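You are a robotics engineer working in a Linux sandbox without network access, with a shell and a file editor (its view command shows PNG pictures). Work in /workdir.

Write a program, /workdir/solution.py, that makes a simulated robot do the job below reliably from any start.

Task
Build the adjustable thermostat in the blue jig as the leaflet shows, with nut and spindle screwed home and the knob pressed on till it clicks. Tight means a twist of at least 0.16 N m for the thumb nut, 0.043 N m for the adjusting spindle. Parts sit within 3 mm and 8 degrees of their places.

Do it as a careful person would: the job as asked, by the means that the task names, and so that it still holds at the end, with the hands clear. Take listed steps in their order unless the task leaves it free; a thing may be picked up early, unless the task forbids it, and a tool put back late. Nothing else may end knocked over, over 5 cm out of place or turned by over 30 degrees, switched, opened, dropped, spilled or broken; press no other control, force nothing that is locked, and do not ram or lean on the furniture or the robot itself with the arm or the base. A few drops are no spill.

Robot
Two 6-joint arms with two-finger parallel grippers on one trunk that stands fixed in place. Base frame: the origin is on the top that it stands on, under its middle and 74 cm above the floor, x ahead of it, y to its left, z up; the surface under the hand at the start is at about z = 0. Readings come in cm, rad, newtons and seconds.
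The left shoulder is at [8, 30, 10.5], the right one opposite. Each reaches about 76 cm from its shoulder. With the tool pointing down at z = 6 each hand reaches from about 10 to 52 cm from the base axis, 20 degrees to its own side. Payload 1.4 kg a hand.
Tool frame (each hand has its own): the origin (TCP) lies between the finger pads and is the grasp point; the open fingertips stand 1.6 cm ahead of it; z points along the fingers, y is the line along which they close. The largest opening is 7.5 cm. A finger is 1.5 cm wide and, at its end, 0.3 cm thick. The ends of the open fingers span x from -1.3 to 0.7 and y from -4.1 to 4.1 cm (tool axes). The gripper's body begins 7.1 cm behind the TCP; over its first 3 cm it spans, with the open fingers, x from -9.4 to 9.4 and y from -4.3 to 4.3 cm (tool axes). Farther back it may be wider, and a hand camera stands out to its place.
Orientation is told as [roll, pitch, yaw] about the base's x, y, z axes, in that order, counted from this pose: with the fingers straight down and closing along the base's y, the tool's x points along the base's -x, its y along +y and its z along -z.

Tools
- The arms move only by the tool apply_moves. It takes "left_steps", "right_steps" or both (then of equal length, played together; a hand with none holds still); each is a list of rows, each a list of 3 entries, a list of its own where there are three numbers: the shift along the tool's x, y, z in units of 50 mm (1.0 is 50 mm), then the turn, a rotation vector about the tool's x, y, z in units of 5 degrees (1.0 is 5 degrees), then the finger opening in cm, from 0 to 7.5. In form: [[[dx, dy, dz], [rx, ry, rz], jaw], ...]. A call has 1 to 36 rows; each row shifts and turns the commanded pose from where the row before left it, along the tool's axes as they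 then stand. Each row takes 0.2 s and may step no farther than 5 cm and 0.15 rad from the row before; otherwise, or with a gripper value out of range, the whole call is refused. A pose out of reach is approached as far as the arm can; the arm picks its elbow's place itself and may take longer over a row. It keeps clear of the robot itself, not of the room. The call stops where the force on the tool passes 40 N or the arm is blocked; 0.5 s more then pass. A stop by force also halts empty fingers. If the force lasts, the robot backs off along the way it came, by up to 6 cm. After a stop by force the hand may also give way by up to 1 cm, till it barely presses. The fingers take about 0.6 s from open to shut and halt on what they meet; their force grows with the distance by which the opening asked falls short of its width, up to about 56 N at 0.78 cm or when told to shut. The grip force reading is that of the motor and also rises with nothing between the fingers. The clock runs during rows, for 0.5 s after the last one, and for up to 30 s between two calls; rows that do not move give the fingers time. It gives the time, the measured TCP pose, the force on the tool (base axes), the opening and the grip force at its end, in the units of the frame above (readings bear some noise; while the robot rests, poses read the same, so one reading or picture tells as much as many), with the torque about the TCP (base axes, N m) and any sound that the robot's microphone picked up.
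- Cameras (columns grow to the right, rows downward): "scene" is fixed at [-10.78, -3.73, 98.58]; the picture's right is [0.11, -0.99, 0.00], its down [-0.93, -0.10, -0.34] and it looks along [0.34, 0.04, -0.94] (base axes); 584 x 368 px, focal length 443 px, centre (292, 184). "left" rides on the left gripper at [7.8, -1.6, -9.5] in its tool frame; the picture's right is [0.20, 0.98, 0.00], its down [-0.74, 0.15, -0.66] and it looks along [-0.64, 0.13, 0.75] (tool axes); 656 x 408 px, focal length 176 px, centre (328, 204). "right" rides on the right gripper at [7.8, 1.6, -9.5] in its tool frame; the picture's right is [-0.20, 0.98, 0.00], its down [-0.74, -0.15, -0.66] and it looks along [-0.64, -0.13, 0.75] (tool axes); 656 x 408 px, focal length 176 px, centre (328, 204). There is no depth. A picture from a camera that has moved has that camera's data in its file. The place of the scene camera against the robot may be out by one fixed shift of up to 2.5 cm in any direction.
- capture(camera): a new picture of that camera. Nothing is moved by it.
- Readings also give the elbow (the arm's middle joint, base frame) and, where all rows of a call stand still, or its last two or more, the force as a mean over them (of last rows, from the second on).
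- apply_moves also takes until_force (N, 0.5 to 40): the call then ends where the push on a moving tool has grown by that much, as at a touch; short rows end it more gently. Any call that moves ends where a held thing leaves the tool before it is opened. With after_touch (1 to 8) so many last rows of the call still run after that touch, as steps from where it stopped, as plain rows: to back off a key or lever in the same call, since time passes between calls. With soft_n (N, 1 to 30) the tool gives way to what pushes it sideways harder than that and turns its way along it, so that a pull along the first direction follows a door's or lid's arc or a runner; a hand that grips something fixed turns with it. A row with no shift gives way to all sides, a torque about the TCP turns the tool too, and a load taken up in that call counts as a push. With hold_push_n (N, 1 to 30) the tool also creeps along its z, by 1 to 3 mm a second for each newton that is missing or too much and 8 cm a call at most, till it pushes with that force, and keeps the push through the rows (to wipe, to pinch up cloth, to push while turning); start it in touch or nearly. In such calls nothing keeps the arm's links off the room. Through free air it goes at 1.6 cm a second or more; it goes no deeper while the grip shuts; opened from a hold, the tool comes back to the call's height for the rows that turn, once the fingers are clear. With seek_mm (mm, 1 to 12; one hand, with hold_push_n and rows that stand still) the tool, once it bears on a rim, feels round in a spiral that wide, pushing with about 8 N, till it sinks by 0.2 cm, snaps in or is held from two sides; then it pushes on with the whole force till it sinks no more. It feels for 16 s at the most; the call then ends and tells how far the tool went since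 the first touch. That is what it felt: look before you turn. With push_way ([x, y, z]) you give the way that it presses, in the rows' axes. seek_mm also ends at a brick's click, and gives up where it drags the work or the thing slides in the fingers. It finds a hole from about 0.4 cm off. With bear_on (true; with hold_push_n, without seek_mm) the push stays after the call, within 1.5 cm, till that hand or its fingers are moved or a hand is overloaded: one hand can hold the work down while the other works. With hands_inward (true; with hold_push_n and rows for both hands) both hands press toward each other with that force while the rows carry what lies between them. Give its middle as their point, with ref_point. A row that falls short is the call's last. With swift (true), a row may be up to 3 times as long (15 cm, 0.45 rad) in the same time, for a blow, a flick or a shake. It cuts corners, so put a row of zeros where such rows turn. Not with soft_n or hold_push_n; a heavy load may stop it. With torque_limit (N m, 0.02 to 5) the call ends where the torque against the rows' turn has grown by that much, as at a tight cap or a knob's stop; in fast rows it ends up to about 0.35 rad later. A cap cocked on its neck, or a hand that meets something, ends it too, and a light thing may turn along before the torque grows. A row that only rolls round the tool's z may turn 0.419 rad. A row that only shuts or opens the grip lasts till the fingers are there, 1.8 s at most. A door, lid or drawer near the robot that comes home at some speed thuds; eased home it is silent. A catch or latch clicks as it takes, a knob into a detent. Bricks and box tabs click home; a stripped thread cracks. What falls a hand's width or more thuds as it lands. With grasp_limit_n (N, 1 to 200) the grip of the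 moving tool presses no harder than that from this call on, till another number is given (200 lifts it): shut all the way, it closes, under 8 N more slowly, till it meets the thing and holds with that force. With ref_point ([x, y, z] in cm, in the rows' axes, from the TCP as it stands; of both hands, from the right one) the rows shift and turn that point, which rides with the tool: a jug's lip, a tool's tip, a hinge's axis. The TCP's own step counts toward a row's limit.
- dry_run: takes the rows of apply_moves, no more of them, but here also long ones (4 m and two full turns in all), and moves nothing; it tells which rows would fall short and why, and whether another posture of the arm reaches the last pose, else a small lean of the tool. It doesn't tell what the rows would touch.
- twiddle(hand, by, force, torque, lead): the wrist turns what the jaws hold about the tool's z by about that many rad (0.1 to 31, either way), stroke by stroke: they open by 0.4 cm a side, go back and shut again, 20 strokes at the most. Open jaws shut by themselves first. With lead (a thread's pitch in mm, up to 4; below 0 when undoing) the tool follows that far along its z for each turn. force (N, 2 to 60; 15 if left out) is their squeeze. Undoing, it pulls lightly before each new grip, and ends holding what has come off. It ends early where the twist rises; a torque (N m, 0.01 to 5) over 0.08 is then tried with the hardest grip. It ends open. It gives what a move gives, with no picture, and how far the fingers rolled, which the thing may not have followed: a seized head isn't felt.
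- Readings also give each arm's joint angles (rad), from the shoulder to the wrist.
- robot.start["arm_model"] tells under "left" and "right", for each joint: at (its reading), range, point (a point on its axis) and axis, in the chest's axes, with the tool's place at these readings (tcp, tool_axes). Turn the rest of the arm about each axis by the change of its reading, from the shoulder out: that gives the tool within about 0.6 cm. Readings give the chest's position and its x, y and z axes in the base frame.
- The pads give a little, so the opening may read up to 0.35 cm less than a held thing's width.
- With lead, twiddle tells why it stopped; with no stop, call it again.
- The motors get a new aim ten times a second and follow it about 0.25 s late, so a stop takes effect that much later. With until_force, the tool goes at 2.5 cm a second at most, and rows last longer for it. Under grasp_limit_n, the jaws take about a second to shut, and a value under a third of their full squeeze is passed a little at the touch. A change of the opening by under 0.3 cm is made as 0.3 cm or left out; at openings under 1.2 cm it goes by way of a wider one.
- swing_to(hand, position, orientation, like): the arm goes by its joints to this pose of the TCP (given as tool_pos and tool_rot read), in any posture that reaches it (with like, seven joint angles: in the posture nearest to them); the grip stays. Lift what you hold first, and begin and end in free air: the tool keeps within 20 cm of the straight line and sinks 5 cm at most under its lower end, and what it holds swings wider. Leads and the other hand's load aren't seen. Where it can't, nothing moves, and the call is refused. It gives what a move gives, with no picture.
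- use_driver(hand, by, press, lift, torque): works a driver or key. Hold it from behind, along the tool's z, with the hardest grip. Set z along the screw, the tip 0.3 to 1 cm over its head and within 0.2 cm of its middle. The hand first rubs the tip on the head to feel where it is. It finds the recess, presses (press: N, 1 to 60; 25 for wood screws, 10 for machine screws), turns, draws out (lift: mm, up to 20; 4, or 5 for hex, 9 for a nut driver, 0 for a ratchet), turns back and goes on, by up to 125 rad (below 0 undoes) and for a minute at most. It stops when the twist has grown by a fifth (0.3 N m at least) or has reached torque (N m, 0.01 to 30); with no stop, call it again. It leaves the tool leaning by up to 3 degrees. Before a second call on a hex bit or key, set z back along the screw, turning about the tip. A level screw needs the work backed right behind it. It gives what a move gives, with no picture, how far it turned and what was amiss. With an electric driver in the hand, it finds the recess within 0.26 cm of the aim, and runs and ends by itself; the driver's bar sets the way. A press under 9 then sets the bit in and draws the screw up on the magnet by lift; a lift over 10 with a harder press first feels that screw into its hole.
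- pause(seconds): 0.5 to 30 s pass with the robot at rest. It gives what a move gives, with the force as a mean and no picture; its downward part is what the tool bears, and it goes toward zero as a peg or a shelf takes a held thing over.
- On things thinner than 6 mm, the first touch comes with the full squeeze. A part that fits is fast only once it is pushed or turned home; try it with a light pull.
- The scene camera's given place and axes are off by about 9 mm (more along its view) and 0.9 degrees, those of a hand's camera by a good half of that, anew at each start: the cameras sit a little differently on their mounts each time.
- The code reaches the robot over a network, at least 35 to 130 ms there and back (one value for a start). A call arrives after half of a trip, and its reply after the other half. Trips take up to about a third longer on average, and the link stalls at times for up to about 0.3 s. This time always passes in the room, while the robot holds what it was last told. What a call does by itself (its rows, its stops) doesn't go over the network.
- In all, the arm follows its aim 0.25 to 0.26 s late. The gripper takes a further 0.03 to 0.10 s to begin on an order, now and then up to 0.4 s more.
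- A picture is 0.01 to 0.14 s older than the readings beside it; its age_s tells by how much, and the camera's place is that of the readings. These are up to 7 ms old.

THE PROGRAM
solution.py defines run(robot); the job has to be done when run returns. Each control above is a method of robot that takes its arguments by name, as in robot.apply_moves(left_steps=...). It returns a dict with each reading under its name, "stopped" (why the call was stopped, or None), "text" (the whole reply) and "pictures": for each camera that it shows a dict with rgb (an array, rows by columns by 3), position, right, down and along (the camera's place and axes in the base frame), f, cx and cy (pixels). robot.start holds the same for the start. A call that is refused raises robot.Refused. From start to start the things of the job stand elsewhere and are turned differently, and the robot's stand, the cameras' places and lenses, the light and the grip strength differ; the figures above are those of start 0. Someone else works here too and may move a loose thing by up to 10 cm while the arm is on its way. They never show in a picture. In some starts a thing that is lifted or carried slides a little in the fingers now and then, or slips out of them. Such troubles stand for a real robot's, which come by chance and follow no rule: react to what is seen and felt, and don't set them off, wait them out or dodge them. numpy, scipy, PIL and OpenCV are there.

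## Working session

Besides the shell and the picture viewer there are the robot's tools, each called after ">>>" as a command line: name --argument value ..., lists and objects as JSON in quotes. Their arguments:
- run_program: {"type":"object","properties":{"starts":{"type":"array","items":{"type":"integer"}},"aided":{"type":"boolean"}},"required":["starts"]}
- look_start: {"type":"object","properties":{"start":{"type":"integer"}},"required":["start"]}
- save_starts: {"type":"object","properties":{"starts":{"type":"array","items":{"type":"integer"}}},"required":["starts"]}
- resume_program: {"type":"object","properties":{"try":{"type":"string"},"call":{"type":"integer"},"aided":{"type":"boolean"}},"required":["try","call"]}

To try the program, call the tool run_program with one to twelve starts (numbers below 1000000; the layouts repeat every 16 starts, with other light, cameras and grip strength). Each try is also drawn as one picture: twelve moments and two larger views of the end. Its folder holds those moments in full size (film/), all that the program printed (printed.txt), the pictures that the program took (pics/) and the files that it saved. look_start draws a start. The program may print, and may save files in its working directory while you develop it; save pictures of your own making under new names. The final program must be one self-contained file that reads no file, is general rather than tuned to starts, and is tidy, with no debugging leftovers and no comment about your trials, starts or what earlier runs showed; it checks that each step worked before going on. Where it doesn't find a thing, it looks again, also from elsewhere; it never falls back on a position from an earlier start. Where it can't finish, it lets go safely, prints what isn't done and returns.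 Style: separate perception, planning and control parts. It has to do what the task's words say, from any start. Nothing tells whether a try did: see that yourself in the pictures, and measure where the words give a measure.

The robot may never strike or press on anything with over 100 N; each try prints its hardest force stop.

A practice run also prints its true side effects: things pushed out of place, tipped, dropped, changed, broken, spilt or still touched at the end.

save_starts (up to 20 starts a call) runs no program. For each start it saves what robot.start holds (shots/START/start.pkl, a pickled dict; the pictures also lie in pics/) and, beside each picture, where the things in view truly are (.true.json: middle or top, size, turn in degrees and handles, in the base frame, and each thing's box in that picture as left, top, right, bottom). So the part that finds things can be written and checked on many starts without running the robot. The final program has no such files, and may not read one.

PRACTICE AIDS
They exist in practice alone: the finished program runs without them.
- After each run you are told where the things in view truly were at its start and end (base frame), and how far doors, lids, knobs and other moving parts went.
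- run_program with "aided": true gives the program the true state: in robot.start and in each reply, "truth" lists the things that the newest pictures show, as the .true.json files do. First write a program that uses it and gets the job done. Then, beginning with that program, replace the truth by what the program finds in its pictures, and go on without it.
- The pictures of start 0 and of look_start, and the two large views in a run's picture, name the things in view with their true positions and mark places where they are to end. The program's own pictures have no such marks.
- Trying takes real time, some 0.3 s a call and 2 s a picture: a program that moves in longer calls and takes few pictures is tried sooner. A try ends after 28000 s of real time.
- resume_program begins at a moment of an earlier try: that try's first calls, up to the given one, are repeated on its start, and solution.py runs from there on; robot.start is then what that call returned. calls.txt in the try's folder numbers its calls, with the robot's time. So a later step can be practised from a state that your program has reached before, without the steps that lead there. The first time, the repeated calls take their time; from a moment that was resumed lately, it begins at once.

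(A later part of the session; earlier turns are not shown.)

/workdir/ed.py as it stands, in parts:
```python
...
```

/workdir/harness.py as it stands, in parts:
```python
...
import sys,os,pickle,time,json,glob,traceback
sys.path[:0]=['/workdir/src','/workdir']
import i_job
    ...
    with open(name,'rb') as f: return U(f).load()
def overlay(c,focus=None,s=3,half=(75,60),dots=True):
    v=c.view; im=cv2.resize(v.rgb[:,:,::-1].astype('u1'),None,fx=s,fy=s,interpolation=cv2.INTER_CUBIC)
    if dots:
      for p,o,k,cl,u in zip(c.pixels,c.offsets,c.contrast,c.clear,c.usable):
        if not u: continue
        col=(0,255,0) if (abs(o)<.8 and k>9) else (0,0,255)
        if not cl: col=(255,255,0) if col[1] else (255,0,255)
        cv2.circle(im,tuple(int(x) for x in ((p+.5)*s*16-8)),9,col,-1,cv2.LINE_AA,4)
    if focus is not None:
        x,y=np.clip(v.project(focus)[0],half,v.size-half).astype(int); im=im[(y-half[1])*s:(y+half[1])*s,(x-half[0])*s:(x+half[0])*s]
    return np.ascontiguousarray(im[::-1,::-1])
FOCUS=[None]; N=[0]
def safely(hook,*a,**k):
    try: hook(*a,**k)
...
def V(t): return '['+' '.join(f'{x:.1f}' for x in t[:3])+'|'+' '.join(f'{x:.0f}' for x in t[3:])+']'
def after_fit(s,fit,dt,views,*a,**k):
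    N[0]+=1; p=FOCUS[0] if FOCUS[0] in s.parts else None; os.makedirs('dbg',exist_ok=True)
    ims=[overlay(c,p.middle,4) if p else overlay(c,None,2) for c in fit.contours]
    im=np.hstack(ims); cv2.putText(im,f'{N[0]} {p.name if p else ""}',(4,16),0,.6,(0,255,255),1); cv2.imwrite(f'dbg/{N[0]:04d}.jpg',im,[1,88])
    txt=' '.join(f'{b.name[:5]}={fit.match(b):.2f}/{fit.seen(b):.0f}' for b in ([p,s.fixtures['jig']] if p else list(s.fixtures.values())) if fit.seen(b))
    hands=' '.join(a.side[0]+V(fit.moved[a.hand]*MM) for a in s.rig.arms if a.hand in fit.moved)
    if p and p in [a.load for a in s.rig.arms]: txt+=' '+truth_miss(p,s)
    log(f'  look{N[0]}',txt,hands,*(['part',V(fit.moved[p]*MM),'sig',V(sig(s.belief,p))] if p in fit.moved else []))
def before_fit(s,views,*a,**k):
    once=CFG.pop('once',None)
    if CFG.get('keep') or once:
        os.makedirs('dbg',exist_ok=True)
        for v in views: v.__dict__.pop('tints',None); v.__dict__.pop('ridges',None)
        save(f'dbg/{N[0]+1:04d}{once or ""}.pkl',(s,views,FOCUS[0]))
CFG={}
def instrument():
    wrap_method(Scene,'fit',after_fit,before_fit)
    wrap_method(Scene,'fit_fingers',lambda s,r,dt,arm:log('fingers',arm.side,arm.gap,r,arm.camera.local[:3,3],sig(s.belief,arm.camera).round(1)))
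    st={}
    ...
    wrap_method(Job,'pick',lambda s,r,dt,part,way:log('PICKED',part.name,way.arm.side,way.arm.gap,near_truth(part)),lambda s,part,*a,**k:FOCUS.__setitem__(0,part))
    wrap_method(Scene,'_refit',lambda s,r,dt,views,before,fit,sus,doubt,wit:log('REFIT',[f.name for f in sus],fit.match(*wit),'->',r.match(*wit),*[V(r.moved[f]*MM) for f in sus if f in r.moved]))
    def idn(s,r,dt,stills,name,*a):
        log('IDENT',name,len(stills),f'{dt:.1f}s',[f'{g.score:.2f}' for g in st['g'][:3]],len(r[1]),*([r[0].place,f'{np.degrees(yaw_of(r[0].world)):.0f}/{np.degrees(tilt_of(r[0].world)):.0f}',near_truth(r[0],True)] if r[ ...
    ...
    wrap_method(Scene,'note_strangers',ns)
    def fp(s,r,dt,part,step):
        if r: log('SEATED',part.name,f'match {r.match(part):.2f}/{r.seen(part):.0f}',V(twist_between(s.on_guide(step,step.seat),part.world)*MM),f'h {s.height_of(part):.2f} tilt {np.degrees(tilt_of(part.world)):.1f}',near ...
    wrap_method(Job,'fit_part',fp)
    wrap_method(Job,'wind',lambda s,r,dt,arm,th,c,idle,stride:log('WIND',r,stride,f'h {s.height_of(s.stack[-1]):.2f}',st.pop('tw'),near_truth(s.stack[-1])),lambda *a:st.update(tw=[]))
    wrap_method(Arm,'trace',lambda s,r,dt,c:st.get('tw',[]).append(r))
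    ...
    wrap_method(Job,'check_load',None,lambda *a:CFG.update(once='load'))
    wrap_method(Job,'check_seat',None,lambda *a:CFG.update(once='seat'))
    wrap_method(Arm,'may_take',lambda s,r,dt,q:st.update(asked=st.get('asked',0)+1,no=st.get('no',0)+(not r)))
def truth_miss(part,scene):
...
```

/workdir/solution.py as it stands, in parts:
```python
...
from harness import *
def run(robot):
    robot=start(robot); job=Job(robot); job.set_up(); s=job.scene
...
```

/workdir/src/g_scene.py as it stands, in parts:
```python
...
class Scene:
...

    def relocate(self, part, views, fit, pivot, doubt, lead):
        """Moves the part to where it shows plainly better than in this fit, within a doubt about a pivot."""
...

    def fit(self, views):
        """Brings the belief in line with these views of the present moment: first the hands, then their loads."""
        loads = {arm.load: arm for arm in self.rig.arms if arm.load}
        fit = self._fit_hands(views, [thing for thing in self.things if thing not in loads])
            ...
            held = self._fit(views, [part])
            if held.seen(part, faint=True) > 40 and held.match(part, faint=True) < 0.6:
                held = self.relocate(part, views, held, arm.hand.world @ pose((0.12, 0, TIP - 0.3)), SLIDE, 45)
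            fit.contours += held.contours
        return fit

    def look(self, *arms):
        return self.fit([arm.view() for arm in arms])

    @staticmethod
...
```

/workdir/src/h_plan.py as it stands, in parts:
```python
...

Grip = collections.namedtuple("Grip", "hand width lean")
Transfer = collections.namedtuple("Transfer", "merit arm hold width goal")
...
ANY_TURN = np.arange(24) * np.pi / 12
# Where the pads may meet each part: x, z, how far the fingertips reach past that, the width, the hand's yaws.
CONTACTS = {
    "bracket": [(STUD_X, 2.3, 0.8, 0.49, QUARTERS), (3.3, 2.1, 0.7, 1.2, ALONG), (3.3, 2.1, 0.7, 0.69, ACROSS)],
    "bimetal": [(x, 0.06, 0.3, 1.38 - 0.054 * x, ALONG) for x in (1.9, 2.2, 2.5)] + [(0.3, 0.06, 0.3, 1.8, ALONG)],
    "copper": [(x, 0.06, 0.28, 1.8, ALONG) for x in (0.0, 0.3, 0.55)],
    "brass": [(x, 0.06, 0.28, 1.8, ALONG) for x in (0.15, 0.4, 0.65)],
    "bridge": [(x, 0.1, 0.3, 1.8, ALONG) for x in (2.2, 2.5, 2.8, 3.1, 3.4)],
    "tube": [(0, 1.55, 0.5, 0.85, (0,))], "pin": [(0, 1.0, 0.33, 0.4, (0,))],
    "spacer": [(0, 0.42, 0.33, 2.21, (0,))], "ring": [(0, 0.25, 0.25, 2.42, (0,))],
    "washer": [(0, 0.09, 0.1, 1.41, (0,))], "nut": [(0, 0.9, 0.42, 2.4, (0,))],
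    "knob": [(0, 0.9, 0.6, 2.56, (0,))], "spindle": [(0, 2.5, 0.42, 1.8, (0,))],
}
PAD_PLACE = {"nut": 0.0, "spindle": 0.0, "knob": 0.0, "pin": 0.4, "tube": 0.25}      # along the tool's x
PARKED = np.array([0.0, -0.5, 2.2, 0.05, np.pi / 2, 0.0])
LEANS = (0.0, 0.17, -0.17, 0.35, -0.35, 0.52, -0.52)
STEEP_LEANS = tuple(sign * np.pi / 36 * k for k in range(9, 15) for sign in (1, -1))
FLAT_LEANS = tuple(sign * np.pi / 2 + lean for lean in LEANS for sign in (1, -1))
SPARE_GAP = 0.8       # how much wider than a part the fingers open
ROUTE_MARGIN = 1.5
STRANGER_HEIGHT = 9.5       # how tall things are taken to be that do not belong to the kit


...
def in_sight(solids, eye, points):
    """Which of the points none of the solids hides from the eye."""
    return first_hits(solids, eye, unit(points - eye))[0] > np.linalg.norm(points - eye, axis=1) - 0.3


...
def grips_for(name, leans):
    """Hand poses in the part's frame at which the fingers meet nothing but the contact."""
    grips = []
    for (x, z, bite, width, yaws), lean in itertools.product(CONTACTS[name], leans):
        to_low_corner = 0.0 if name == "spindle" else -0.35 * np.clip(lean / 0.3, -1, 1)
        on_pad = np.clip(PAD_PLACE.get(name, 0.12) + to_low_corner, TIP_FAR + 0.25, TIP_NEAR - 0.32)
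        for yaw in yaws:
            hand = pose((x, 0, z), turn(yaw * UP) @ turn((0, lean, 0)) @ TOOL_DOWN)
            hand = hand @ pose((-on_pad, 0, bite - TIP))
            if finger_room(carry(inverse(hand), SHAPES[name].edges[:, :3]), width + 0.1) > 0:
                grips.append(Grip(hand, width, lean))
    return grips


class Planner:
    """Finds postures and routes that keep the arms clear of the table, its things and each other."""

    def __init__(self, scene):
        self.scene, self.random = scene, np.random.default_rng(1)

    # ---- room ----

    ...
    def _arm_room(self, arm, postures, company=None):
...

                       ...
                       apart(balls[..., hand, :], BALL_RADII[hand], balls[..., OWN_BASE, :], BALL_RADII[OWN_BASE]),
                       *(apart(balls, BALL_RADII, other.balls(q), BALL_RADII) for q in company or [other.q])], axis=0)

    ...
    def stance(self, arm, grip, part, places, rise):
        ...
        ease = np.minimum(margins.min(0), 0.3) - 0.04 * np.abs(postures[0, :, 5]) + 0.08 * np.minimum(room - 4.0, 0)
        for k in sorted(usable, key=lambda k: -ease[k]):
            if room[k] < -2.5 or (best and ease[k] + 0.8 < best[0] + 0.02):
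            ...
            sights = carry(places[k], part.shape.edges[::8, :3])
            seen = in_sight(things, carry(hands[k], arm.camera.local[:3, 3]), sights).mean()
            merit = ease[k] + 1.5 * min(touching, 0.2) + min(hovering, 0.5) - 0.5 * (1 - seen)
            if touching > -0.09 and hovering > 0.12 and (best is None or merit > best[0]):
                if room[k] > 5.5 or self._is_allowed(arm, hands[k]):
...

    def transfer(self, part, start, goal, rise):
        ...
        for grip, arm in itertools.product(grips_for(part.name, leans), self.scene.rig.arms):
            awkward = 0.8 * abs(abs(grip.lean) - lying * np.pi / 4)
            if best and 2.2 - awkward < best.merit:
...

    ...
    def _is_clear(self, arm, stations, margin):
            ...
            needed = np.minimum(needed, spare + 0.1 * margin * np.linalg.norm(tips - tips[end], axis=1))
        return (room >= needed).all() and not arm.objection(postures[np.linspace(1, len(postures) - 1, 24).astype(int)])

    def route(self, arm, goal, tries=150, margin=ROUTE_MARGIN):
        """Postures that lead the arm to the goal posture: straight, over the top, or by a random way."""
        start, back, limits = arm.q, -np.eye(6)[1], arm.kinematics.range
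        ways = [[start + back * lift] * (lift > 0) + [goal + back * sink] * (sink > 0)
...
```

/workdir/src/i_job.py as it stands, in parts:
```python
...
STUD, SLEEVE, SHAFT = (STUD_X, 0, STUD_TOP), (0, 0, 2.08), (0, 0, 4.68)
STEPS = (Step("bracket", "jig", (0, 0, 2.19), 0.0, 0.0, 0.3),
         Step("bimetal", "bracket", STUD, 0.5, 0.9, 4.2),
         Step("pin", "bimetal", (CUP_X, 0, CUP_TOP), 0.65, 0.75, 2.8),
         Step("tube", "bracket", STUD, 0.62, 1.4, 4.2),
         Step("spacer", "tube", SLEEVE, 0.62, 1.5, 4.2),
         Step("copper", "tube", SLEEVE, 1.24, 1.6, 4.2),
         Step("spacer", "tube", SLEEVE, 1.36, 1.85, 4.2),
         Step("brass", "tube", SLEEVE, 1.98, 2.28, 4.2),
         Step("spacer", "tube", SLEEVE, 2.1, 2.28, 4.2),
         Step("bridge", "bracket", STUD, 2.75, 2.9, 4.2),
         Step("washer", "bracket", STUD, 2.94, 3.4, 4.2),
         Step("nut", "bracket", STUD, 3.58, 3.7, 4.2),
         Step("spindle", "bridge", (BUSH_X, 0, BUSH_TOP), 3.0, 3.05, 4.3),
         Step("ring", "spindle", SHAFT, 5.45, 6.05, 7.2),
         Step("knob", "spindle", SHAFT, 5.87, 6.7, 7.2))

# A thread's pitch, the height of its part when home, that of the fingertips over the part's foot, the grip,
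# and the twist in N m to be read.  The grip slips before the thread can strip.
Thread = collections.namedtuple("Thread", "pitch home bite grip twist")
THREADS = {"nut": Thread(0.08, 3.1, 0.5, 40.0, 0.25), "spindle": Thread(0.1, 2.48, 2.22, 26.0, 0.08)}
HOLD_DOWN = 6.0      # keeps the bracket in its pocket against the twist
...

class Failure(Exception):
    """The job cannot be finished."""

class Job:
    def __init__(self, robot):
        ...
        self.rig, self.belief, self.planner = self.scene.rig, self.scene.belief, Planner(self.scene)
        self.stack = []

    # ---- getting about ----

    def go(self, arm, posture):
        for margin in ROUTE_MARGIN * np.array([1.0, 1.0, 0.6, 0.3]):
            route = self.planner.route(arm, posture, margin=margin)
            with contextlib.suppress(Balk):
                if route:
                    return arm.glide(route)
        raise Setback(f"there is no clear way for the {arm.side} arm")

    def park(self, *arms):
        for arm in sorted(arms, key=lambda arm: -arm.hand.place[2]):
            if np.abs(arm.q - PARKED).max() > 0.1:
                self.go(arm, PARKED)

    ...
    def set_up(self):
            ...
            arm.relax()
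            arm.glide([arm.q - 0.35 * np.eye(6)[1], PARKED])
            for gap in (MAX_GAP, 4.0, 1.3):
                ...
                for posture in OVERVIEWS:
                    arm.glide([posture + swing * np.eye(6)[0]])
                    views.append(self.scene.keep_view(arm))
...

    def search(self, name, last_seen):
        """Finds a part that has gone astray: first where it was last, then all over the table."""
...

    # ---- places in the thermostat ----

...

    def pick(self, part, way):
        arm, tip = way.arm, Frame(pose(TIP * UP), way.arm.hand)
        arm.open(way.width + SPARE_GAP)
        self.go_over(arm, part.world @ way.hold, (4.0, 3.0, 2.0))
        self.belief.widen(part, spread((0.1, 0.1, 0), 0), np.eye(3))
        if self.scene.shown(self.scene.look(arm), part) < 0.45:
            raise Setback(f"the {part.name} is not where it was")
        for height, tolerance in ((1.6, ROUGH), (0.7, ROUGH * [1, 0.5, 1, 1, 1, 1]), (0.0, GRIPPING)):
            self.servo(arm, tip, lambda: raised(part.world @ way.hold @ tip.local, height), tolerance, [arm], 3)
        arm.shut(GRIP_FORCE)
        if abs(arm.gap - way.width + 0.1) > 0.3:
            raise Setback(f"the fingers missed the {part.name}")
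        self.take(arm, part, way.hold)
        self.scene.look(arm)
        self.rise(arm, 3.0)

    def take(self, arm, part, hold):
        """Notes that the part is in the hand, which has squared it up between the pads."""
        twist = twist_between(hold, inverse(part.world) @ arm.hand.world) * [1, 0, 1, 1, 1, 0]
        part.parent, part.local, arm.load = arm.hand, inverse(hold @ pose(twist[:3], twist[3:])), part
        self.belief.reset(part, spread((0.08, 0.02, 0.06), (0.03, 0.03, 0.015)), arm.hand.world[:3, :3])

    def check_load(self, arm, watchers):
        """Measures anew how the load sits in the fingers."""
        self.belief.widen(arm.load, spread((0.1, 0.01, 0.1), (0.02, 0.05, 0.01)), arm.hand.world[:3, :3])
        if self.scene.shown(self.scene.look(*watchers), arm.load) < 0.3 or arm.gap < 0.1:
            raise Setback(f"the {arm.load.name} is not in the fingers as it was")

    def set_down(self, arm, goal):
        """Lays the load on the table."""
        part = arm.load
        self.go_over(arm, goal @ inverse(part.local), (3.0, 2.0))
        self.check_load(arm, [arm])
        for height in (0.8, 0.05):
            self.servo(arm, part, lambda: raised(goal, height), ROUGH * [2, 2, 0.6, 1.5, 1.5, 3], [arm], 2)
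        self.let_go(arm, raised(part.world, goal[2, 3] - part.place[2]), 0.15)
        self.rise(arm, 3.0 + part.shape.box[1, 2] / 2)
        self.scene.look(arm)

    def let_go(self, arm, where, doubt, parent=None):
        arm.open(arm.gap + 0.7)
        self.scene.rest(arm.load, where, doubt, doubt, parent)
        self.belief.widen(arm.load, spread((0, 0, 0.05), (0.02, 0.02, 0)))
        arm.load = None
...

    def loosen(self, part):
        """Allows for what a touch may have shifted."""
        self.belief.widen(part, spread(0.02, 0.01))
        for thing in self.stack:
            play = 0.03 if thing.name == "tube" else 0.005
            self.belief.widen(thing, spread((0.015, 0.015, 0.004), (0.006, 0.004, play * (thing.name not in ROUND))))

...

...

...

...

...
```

```bash
cd /workdir && cat > e_tmp.py <<'EOF'
from ed import *
# ---------- scene ----------
sub(G,'    def relocate(self, part, views, fit, pivot, doubt, lead):','    def relocate(self, part, views, fit, pivot, doubt, lead=40):')
sub(G,'''    def fit(self, views):
        """Brings the belief in line with these views of the present moment: first the hands, then their loads."""
''','''    def fit(self, views, wary=False):
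        """Brings the belief in line with these views of the present moment: first the hands, then their loads.

        A load is suspected of having slid if it matches badly, or if one is `wary`."""
''')
sub(G,'''            if held.seen(part, faint=True) > 40 and held.match(part, faint=True) < 0.6:
                held = self.relocate(part, views, held, arm.hand.world @ pose((0.12, 0, TIP - 0.3)), SLIDE, 45)
''','''            if held.seen(part, faint=True) > 40 and (wary or held.match(part, faint=True) < 0.6):
                held = self.relocate(part, views, held, arm.hand.world @ pose((0.12, 0, TIP - 0.3)), SLIDE)
''')
sub(G,'''    def look(self, *arms):
        return self.fit([arm.view() for arm in arms])
''','''    def look(self, *arms, wary=False):
        return self.fit([arm.view() for arm in arms], wary)
''')
# ---------- planner ----------
sub(H,'"hand width lean")','"hand width lean spare")')
between(H,'# Where the pads may meet','PAD_PLACE =','''# Where the pads may meet each part: x, z, how far the fingertips reach past that, the width, the hand's yaws.
CONTACTS = {
    "bracket": [(STUD_X, 2.3, 0.8, 0.49, QUARTERS), (3.3, 2.1, 0.7, 1.2, ALONG), (3.3, 2.1, 0.7, 0.69, ACROSS)],
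    "bimetal": [(x, 0.06, 0.38, 1.8, ALONG) for x in (-0.65, -0.45, -0.2, 0.3)],
    "copper": [(x, 0.06, 0.36, 1.8, ALONG) for x in (0.0, 0.3, 0.55)],
    "brass": [(x, 0.06, 0.36, 1.8, ALONG) for x in (0.15, 0.4, 0.65)],
    "bridge": [(x, 0.1, 0.55, 1.8, ALONG) for x in (2.2, 2.5, 2.8, 3.1, 3.4)],
    "tube": [(0, 1.55, 0.5, 0.85, (0,))], "pin": [(0, 1.0, 0.33, 0.4, (0,))],
    "spacer": [(0, 0.42, 0.33, 2.21, (0,))], "ring": [(0, 0.25, 0.25, 2.42, (0,))],
    "washer": [(0, 0.09, 0.15, 1.41, (0,))], "nut": [(0, 0.9, 0.45, 2.4, (0,))],
    "knob": [(0, 0.9, 0.6, 2.56, (0,))], "spindle": [(0, 2.5, 0.42, 1.8, (0,))],
}
# Poorer holds, for a part that lies where there is no room for the others.
SPARE_CONTACTS = {
    "bimetal": [(x, 0.06, 0.38, 1.38 - 0.054 * x, ALONG) for x in (1.9, 2.2, 2.5)] + [(0, 0.06, 0.12, 1.8, ALONG)],
    "copper": [(-2.3, 0.06, 0.4, 0.65, ALONG), (0.3, 0.06, 0.12, 1.8, ALONG)],
    "brass": [(-2.3, 0.06, 0.4, 0.81, ALONG), (0.4, 0.06, 0.12, 1.8, ALONG)],
    "bridge": [(x, 0.1, bite, 1.8, ALONG) for x, bite in ((2.2, 0.3), (3.4, 0.3), (2.8, 0.16))],
}
''')
sub(H,'ROUTE_MARGIN = 1.5\n','ROUTE_MARGIN = 1.5\nARM_MARGIN = 2.5      # how much more room the arms leave each other\n')
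sub(H,'np.linalg.norm(points - eye, axis=1) - 0.3','np.linalg.norm(points - eye, axis=1) - 0.12')
between(H,'    grips = []\n','class Planner','''    grips = []
    for contact, lean in itertools.product(CONTACTS[name] + SPARE_CONTACTS.get(name, []), leans):
        x, z, bite, width, yaws = contact
        to_low_corner = 0.0 if name == "spindle" else -0.35 * np.clip(lean / 0.3, -1, 1)
        on_pad = np.clip(PAD_PLACE.get(name, 0.12) + to_low_corner, TIP_FAR + 0.25, TIP_NEAR - 0.32)
        for yaw in yaws:
            hand = pose((x, 0, z), turn(yaw * UP) @ turn((0, lean, 0)) @ TOOL_DOWN)
            hand = hand @ pose((-on_pad, 0, bite - TIP))
            if finger_room(carry(inverse(hand), SHAPES[name].edges[:, :3]), width + 0.1) > 0:
                grips.append(Grip(hand, width, lean, contact in SPARE_CONTACTS.get(name, [])))
    return grips


''')
sub(H,'''        self.scene, self.random = scene, np.random.default_rng(1)
''','''        self.scene, self.random = scene, np.random.default_rng(1)
        self.whim = 0.0      # how far chance sways the choice of a grip, so that one that failed is not kept to
''')
sub(H,'*(apart(balls, BALL_RADII, other.balls(q), BALL_RADII) for q in company or [other.q])], axis=0)',
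      '*(apart(balls, BALL_RADII + ARM_MARGIN, other.balls(q), BALL_RADII) for q in company or [other.q])], axis=0)')
sub(H,'''        for k in sorted(usable, key=lambda k: -ease[k]):''','''        ease -= self.whim * self.random.random(len(ease))
        for k in sorted(usable, key=lambda k: -ease[k]):''')
sub(H,'''            seen = in_sight(things, carry(hands[k], arm.camera.local[:3, 3]), sights).mean()
            merit = ease[k] + 1.5 * min(touching, 0.2) + min(hovering, 0.5) - 0.5 * (1 - seen)
            if touching > -0.09''','''            seen = in_sight(things, carry(hands[k], arm.camera.local[:3, 3]) - 3.0 * UP, sights).mean()
            merit = ease[k] + 1.5 * min(touching, 0.2) + min(hovering, 0.5) - 1.5 * (1 - seen)
            if touching > -0.11''')
sub(H,'awkward = 0.8 * abs(abs(grip.lean) - lying * np.pi / 4)','awkward = 0.8 * abs(abs(grip.lean) - lying * np.pi / 4) + 0.8 * grip.spare')
sub(H,'''        return (room >= needed).all() and not arm.objection(''','''        ease = arm.kinematics.margin(postures)
        if (room < needed).any() or ease.min() < min(ease[0], ease[-1], 0.03) - 0.01:
            return False
        return not arm.objection(''')
sub(H,'start, back, limits = arm.q, -np.eye(6)[1], arm.kinematics.range','start, back, limits = arm.q, -SHOULDER, arm.kinematics.range')
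s=open(H).read()
s+='''
    def way_out(self, arm):
        """A nearby posture with more room, which the arm reaches without coming nearer to anything; or None."""
        steps = self.random.normal(0, 0.07, (120, 1, 6)) * [1, 1, 1, 1.5, 1.5, 1]
        postures = arm.q + steps * np.array([0.0, 0.3, 0.65, 1.0])[:, None]
        room = np.minimum(self.room(arm, postures), 20 * arm.kinematics.margin(postures))
        for k in np.argsort(-room[:, -1])[:15]:
            if room[k].min() > room[k, 0] - 0.1 and not arm.objection(postures[k, 1:]):
                return postures[k, -1]
        return None
'''
open(H,'w').write(s)

# ---------- job ----------
between(I,'STEPS = (','# A thread','''STEPS = (Step("bracket", "jig", (0, 0, 2.19), 0.0, 0.0, 0.3),
         Step("bimetal", "bracket", STUD, 0.5, 0.95, 4.2),
         Step("pin", "bimetal", (CUP_X, 0, CUP_TOP), 0.67, 0.72, 2.8),
         Step("tube", "bracket", STUD, 0.64, 1.4, 4.2),
         Step("spacer", "tube", SLEEVE, 0.62, 1.5, 4.2),
         Step("copper", "tube", SLEEVE, 1.24, 1.68, 4.2),
         Step("spacer", "tube", SLEEVE, 1.36, 1.85, 4.2),
         Step("brass", "tube", SLEEVE, 1.98, 2.35, 4.2),
         Step("spacer", "tube", SLEEVE, 2.1, 2.28, 4.2),
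         Step("bridge", "bracket", STUD, 2.76, 2.9, 4.2),
         Step("washer", "bracket", STUD, 2.94, 3.4, 4.2),
         Step("nut", "bracket", STUD, 3.58, 3.7, 4.2),
         Step("spindle", "bridge", (BUSH_X, 0, BUSH_TOP), 3.0, 3.05, 4.3),
         Step("ring", "spindle", SHAFT, 5.47, 6.05, 7.2),
         Step("knob", "spindle", SHAFT, 5.87, 6.7, 7.2))
YAW_AIM = {"bracket": 0.007, "bridge": 0.012, "bimetal": 0.012, "copper": 0.02, "brass": 0.02, "tube": 0.025}
SEEN_SEATED = {"washer": 0.43, "knob": 0.5}      # the share of its edges that shows a part on its seat, if not 0.62
ASIDE = 0.05 * np.array([(0, 0), (0, 0), (1, 0), (-1, 0), (0, 1), (0, -1)])      # aims, one try after the other

''')
between(I,'    def go(self, arm, posture):','    def park(self','''    def go(self, arm, posture):
        for margin in ROUTE_MARGIN * np.array([1.0, 1.0, 0.6, 0.3]):
            route = self.planner.route(arm, posture, margin=margin)
            with contextlib.suppress(Balk):
                if route:
                    return arm.glide(route)
                way_out = self.planner.way_out(arm)
                if way_out is not None:
                    arm.glide([way_out], pace=1.5)
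        raise Setback(f"there is no clear way for the {arm.side} arm")

''')
sub(I,'''        self.stack = []
''','''        self.stack, self.last_seen, self.source = [], {}, None
''')
sub(I,'arm.glide([arm.q - 0.35 * np.eye(6)[1], PARKED])','arm.glide([arm.q - 0.35 * SHOULDER, PARKED])')
sub(I,'swing * np.eye(6)[0]','swing * BASE_YAW')
between(I,'    def search(self, name, last_seen):','    # ---- places in','''    def lose(self, part):
        """Notes that the part is no longer where it was believed to be."""
        self.scene.parts.remove(part)
        self.last_seen[part.name] = part.place

    def search(self, name, radius, least_score):
        """Looks for a part that has gone astray around the place where it was last."""
        count, middle = len(self.scene.parts), self.last_seen.get(name, self.foot[:3, 3])
        self.find_parts([name], self.open_table() & around(middle, radius), attitudes_of, least_score)
        return self.scene.parts[-1] if len(self.scene.parts) > count else None

    def locate(self, name):
        """The loose part of this name, searched for farther and farther if need be."""
        part = self.loose(name)
        for radius, least_score in ((13.0, LIKELY + 0.1), (100.0, LIKELY), (20.0, LIKELY - 0.1)):
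            part = part or self.search(name, radius, least_score)
        if not part:
            raise Failure(f"the {name} is nowhere to be seen")
        return part

''')
between(I,'    def pick(self, part, way):','    def take(self','''    def pick(self, part, way):
        arm, tip = way.arm, Frame(pose(TIP * UP), way.arm.hand)
        arm.open(way.width + SPARE_GAP)
        self.go_over(arm, part.world @ way.hold, (4.0, 3.0, 2.0))
        self.belief.widen(part, spread((0.1, 0.1, 0), 0), np.eye(3))
        if part.parent is None and self.scene.shown(self.scene.look(arm), part) < 0.45:
            self.lose(part)
            raise Setback(f"the {part.name} is not where it was")
        for height, tolerance in ((1.6, ROUGH), (0.7, ROUGH * [1, 0.5, 1, 1, 1, 1]), (0.0, GRIPPING)):
            self.servo(arm, tip, lambda: raised(part.world @ way.hold @ tip.local, height), tolerance, [arm], 3)
        arm.shut(GRIP_FORCE)
        if abs(arm.gap - way.width + 0.1) > min(0.3, 0.45 * way.width):
            self.lose(part)
            raise Setback(f"the fingers missed the {part.name}")
        self.source = None if part.parent else part.world
        self.take(arm, part, way.hold)
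        self.scene.look(arm)
        self.rise(arm, 3.0 if self.source is not None else 5.0)

''')
between(I,'    def check_load(self','    def let_go(self','''    def check_load(self, arm, watchers):
        """Measures anew how the load sits in the fingers."""
        part = arm.load
        self.belief.widen(part, spread((0.03, 0.01, 0.03), (0.01, 0.015, 0.005)), arm.hand.world[:3, :3])
        fit = self.scene.look(*watchers, wary=True)
        if arm.gap < 0.12 or (fit.seen(part, faint=True) > 60 and fit.match(part, faint=True) < 0.42):
            raise Mishap(f"the {part.name} is not in the fingers as it was")

    def set_down(self, arm, goal):
        """Lays the load down at this pose."""
        part = arm.load
        self.go_over(arm, goal @ inverse(part.local), (3.0, 2.0))
        with contextlib.suppress(Mishap):
            self.check_load(arm, [arm])
        for height in (1.2, 0.5, 0.05):
            self.servo(arm, part, lambda: raised(goal, height), np.array([0.05, 0.05, 0.07, 0.04, 0.04, 0.08]), [arm], 2)
        self.let_go(arm, raised(part.world, goal[2, 3] - part.place[2]), 0.15)
        self.rise(arm, 3.0 + part.shape.box[1, 2] / 2)
        self.scene.look(arm)

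''')
sub(I,'''class Failure(Exception):''','''class Mishap(Setback):
    """The load is no longer held as it has to be."""


class Failure(Exception):''')
between(I,'    def loosen(self, part):','    def press_home(','''    def loosen(self, part):
        """Allows for what a touch may have shifted."""
        self.belief.widen(part, spread(0.02, 0.01))
        for thing in self.stack:
            play = 0.03 if thing.name == "tube" else 0.02 if thing is self.stack[-1] else 0.005
            self.belief.widen(thing, spread((0.015, 0.015, 0.004), (0.006, 0.004, play * (thing.name not in ROUND))))

    def lower(self, arm, step, goal, watchers):
        """Takes the load from just over the guide's mouth down to where it is let go; tells whether it got there."""
        part, entry = arm.load, self.mouth(step)[2]
        rest = entry - 0.3 - step.release
        for height in np.linspace(entry - 0.3, step.release, int(rest / 0.9 + 1.8)) if rest > 0.15 else [step.release]:
            sideways = 0.035 if height > entry - 0.5 else 0.06
            tolerance = np.array([sideways, sideways, 0.07, 0.045, 0.045, 1.3 * YAW_AIM.get(part.name, 0.1)])
            arm.settle(part, goal(height), tolerance, 4)
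            self.loosen(part)
            self.scene.look(*watchers)
            if self.height_of(part) > max(height + 0.17, entry - 0.3) or self.height_of(part) > height + 0.4:
                return False
        return True

    def thread_on(self, arm, step, spin):
        """Brings the load over the guide and down along it; gives the arms that watch."""
        part, entry, yaw, aside = arm.load, self.mouth(step)[2], YAW_AIM.get(step.name, 0.1), ASIDE[0]

        def goal(height):
            return self.on_guide(step, height, height > step.release) @ pose((*aside, 0)) @ spin

        def hand_at(height):
            return goal(height) @ inverse(part.local)
        self.go_over(arm, hand_at(step.clear), (2.5, 1.8, 1.2))
        rim = carry(self.on_guide(step, entry), [(0.5 * np.cos(a), 0.5 * np.sin(a), z) for a in QUARTERS for z in (-0.3, 0.3)])
        low = part.shape.edges[part.shape.edges[:, 2] < 0.65, :3]
        sights = np.vstack([rim, carry(goal(entry + 0.2), low[::len(low) // 12])])
        watchers = self.watch(arm, sights, [hand_at(entry + 0.2), hand_at(step.release)])
        self.scene.look(*watchers)
        rough, fine = np.array([0.07, 0.07, 0.1, 0.018, 0.018, yaw]), np.array([0.025, 0.025, 0.07, 0.035, 0.035, yaw])
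        self.servo(arm, part, lambda: goal(step.clear + 0.8), rough, watchers, 1)
        self.check_load(arm, watchers)
        for height in np.arange(step.clear + 0.3, entry + 0.5, -0.9):
            self.servo(arm, part, lambda: goal(height), rough, watchers, 2)
        for aside in ASIDE:
            self.servo(arm, part, lambda: goal(entry + 0.16), fine, watchers, 6)
            if self.lower(arm, step, goal, watchers):
                return watchers
            self.servo(arm, part, lambda: goal(entry + 0.5), rough, watchers, 1)
            self.loosen(part)
            self.check_load(arm, watchers)
        raise Setback(f"the {part.name} does not go onto the {step.guide}")

    def mount(self, arm, step, spin):
        """Threads the load on, after a setback anew with the other hand looking from elsewhere."""
        for tries_left in (2, 1, 0):
            try:
                return self.thread_on(arm, step, spin)
            except Setback as setback:
                if isinstance(setback, Mishap) or arm.gap < 0.12 or not tries_left:
                    raise
                print(f"Trying again to thread the {step.name} on: {setback}.")
            self.park(self.rig.other(arm))
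            if self.height_of(arm.load) < step.clear + 0.5:
                self.rise(arm, step.clear + 1.5 - self.height_of(arm.load))

''')
between(I,'    def check_seat(self','def run(robot):','''    def examine(self, part, views, arm):
        """Measures a part near its seat, from more sides if the views will not do; tells how well it shows."""
        seat, enough = part.world, SEEN_SEATED.get(part.name, 0.62)
        sights = carry(seat, part.shape.edges[::len(part.shape.edges) // 20, :3])
        for extra in range(4):
            if extra:
                sides = unit([(view.camera.place - part.middle) * [1, 1, 0] for view in views])
                with contextlib.suppress(Setback):
                    self.park(self.rig.other(arm))
                self.go_and_see(arm, sights, (8, 13), (0.3, 0.9),
                                merit=lambda towards: -((towards @ sides.T) ** 2).mean(1) - 0.5 * (towards @ sides.T).max(1))
                views = views + self.scene.frozen_views(arm)
            fit = self.scene.measure(part, seat, views)
            if fit.match(part, faint=True) > enough and fit.seen(part, faint=True) > (100 if part.name == "pin" else 50):
                break
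        lead = 15 + 0.12 * fit.seen(part, faint=True)
        return self.scene.relocate(part, views, fit, pose(part.middle), OFF_SEAT, lead).match(part, faint=True) / enough

    def check_seat(self, part, step, watchers):
        """Makes sure that the part sits in its place; if not, it counts as loose again."""
        shown = self.examine(part, self.scene.frozen_views(*watchers), watchers[-1])
        if shown < 0.9:
            self.lose(part)
            if self.search(part.name, 13.0, LIKELY + 0.1):
                raise Setback(f"the {part.name} has not stayed on its seat")
            if shown < 0.7:
                raise Setback(f"the {part.name} is not to be seen on its seat")
            self.scene.parts.append(part)
        miss = twist_between(self.on_guide(step, step.seat), part.world)
        yaw = 0.0 if part.name in (*ROUND, "tube") else miss[5] / (0.055 if part.name == "bimetal" else 0.09)
        if np.abs([*miss[:3] / 0.27, tilt_of(inverse(self.foot) @ part.world) / 0.11, yaw]).max() > 1:
            raise Setback(f"the {part.name} sits askew")

    def fit_part(self, step):
        """Takes the step's part to its seat, by way of the table if one grip will not do; tells whether it is there."""
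        part = self.locate(step.name)
        goal, rise = self.on_guide(step, step.release), max(step.clear, STUD_TOP) + 1.0 - step.release
        self.park(*self.rig.arms)
        way = self.planner.transfer(part, part.world, goal, rise)
        if not way:
            way = self.planner.relay(part, goal, rise)
            if not way:
                raise Setback(f"no grip takes the {part.name} to its seat")
            self.pick(part, way)
            self.set_down(way.arm, way.goal)
            return False
        arm, spin = way.arm, inverse(goal) @ way.goal
        self.pick(part, way)
        watchers = self.mount(arm, step, spin)
        loose = step.name == "knob" and not self.press_home(arm, step, spin, watchers)
        self.let_go(arm, self.on_guide(step, step.seat) @ spin, 0.04, self.stack[0] if self.stack else self.scene.fixtures["jig"])
        with contextlib.suppress(Setback):
            self.rise(arm, rise + 0.5)
        if loose:
            raise Setback("the knob does not click")
        self.check_seat(part, step, watchers)
        self.stack.append(part)
        return True

    def keep_pin(self):
        """Makes sure that the pin still stands in its cup, and sets it in anew if not."""
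        pin, step = next(part for part in self.stack if part.name == "pin"), STEPS[2]
        self.stack.remove(pin)
        try:
            self.check_seat(pin, step, sorted(self.rig.arms, key=lambda arm: -np.linalg.norm(arm.foot.place - pin.place)))
            self.stack.append(pin)
        except Setback as setback:
            print(f"Setting the pin in anew: {setback}.")
            self.carry_out(step)

    def free_hands(self):
        """Puts back what a hand still holds, and lifts the hands clear of the work."""
        for arm in self.rig.arms:
            with contextlib.suppress(Setback):
                if arm.load and arm.gap > 0.12:
                    self.rise(arm, 4.5)
                    self.park(self.rig.other(arm))
                    spot = next(self.planner.free_spots(arm.load, "upright", arm.load.place))
                    self.set_down(arm, pose((*spot[:2, 3], 0), yaw_of(arm.load.world)) if self.source is None else self.source)
            if arm.load:
                self.lose(arm.load)
                arm.load = None
            with contextlib.suppress(Setback):
                if not arm.jaw:
                    arm.open(arm.gap + 0.7)
                if arm.hand.place[2] < 12:
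                    self.rise(arm, 4.5)

    def persist(self, what, action):
        """Repeats an action till it works, freeing the hands after each setback."""
        self.planner.whim = 0.0
        for _ in range(7):
            try:
                if action():
                    return
            except Setback as setback:
                print(f"Trying again to {what}: {setback}.")
                self.planner.whim += 0.15
                self.free_hands()
        raise Failure(f"it was not possible to {what}")

    def carry_out(self, step):
        if step.name == "brass":      # the last moment at which the pin can be got at
            self.keep_pin()
        self.persist(f"fit the {step.name}", lambda: self.fit_part(step))
        if step.name in THREADS:
            self.persist(f"screw the {step.name} home", lambda: self.screw_home(self.stack[-1], step))

    def withdraw(self):
        self.free_hands()
        for arm in self.rig.arms * 2:
            with contextlib.suppress(Setback):
                self.park(arm)


''')
sub(I,'''ASIDE = ''','''OFF_SEAT = np.array([0.2, 0.2, 0.4, 0.2, 0.2, 0.15])      # how a part may hang on its guide
ASIDE = ''')
EOF
./py e_tmp.py && python3 - <<'EOF'
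import sys; sys.path.insert(0,'/workdir')
from ed import *
Hn='/workdir/harness.py'
between(Hn,'def overlay(c,','FOCUS=[None]','''def overlay(c,focus=None,s=3,half=(75,60),dots=True):
    cs=c if isinstance(c,list) else [c]
    v=cs[0].view; im=cv2.resize(v.rgb[:,:,::-1].astype('u1'),None,fx=s,fy=s,interpolation=cv2.INTER_CUBIC)
    for c in cs if dots else []:
      for p,o,k,cl,u in zip(c.pixels,c.offsets,c.contrast,c.clear,c.usable):
        if not u: continue
        col=(0,255,0) if (abs(o)<.8 and k>9) else (0,0,255)
        if not cl: col=(255,255,0) if col[1] else (255,0,255)
        cv2.circle(im,tuple(int(x) for x in ((p+.5)*s*16-8)),9,col,-1,cv2.LINE_AA,4)
    if focus is not None:
        x,y=np.clip(v.project(focus)[0],half,v.size-half).astype(int); im=im[(y-half[1])*s:(y+half[1])*s,(x-half[0])*s:(x+half[0])*s]
    return np.ascontiguousarray(im[::-1,::-1])
''')
between(Hn,'def after_fit(','def before_fit(','''def after_fit(s,fit,dt,views,*a,**k):
    N[0]+=1; p=FOCUS[0] if FOCUS[0] in s.parts else None; os.makedirs('dbg',exist_ok=True)
    ims=[overlay(cs,p.middle,4) if p else overlay(cs,None,2) for v in views for cs in [[c for c in fit.contours if c.view is v]]]
    im=np.hstack(ims); cv2.putText(im,f'{N[0]} {p.name if p else ""}',(4,16),0,.6,(0,255,255),1); cv2.imwrite(f'dbg/{N[0]:04d}.jpg',im,[1,88])
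    txt=' '.join(f'{b.name[:5]}={fit.match(b,faint=b is p):.2f}/{fit.seen(b,faint=b is p):.0f}' for b in ([p,s.fixtures['jig']] if p else list(s.fixtures.values())) if fit.seen(b,faint=True))
    hands=' '.join(a.side[0]+V(fit.moved[a.hand]*MM) for a in s.rig.arms if a.hand in fit.moved)
    if p and p in [a.load for a in s.rig.arms]: txt+=' '+truth_miss(p,s)
    log(f'  look{N[0]}',txt,hands,*(['part',V(twist_between(CFG['was'],p.local)*MM),'sig',V(sig(s.belief,p))] if p else []))
    JOB[0] and watch_stack(JOB[0])
JOB=[None]; LASTT={}
def watch_stack(job):
    for p in job.stack:
        if p.name=='spacer': continue
        for t in ROBOT[0].now:
            if NAMES.get(t['name'])==p.name:
                now=np.r_[t['centre'],0 if p.name in ROUND else t['yaw'],t['tilt']]; old=LASTT.setdefault(p.name,now)
                if (np.abs(now-old)>[.15,.15,.15,1.5,1.5]).any(): log('MOVED',p.name,old,'->',now); LASTT[p.name]=now
''')
sub(Hn,"    once=CFG.pop('once',None)\n","    once=CFG.pop('once',None); CFG['was']=FOCUS[0] and FOCUS[0].local\n")
between(Hn,"    wrap_method(Scene,'_refit'","    def idn(",'''    def rl(s,r,dt,part,views,fit,*a):
        if r is not fit: log('RELOCATE',part.name,len(views),f'{fit.match(part,faint=True):.2f} -> {r.match(part,faint=True):.2f}/{r.seen(part,faint=True)}',V(twist_between(st['rl'],part.local)*MM),truth_miss(part,s))
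    wrap_method(Scene,'relocate',rl,lambda s,part,*a:st.update(rl=part.local))
    def me(s,fit,dt,part,where,views):
        FOCUS[0]=part; st['me']=f'{fit.match(part,faint=True):.2f}/{fit.seen(part,faint=True)}x{len(views)}'; st['mv']=views
        cv2.imwrite(f'dbg/{N[0]:04d}m.jpg',np.hstack([overlay(c,part.middle,4,(50,50)) for c in fit.contours]),[1,88])
    wrap_method(Scene,'measure',me)
    def ex(s,r,dt,part,*a):
        step=next(x for x in STEPS[len(s.stack)::-1] if x.name==part.name)
        log('EXAMINE',part.name,st['me'],f'{r:.2f}',V(twist_between(s.on_guide(step,step.seat),part.world)*MM),f'tilt {np.degrees(tilt_of(inverse(s.foot)@part.world)):.1f}',near_truth(part))
        for v in st['mv']: v.__dict__.pop('tints',None); v.__dict__.pop('ridges',None)
        save(f'dbg/{N[0]:04d}exam.pkl',(s.scene,st['mv'],part))
    wrap_method(Job,'examine',ex)
    wrap_method(Job,'lower',lambda s,r,dt,arm,step,*a:log('LOWER',step.name,r,f'{s.height_of(arm.load)-step.release:.2f}'))
    wrap_method(Planner,'way_out',lambda s,r,dt,arm:log('WAYOUT',arm.side,r is not None,arm.hand.place))
''')
between(Hn,"    def fp(s,r,dt,part,step):","    wrap_method(Job,'wind'","    wrap_method(Job,'fit_part',None,lambda s,step:JOB.__setitem__(0,s))\n")
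sub(Hn,"    wrap_method(Job,'check_seat',None,lambda *a:CFG.update(once='seat'))\n","")
EOF
cat > sol_full.py <<'EOF'
import sys; sys.path.insert(0,'/workdir')
from harness import *
def run(robot):
    robot=start(robot); job=Job(robot)
    try:
        job.set_up(); job.take_stock()
        for step in STEPS[:NSTEPS]: job.carry_out(step)
    except Exception: log(traceback.format_exc()[-600:],loud=True)
    log('END',len(job.stack),[f'{a.backlash*1e3:.1f}' for a in job.rig.arms],loud=True)
    job.withdraw()
NSTEPS=15
EOF
sed 's/NSTEPS=15/NSTEPS=3/' sol_full.py > solution.py
cat > t35.py <<'EOF'
from harness import *
class R:
    start=pickle.load(open('shots/0/start.pkl','rb'))
s=Scene(R()); a=s.rig.arms[0]; k=a.kinematics
print(k.margin(np.vstack([PARKED,OVERVIEWS,a.q])), k.limbs)
q=np.random.default_rng(0).uniform(k.range[:,0],k.range[:,1],(2000,6)); m=k.margin(q); q2=k.solve(k.tool_pose(q)); print((m>0).mean(),np.abs(q-q2)[m>0].max())
for n in CONTACTS: print(n,len(grips_for(n,LEANS)),len(grips_for(n,STEEP_LEANS)),end='; ')
EOF
./py t35.py
```

```text
[0.55 0.15 0.12 0.15 0.15 0.15] [ 4.09 +2.j   23.88+11.26j  1.07+25.2j  -7.4  -0.09j]
0.483 6.283684626944177
bracket 56 87; bimetal 109 173; copper 69 114; brass 69 114; bridge 112 192; tube 7 12; pin 7 12; spacer 7 12; ring 7 12; washer 7 12; nut 7 12; knob 7 12; spindle 7 12; 
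```

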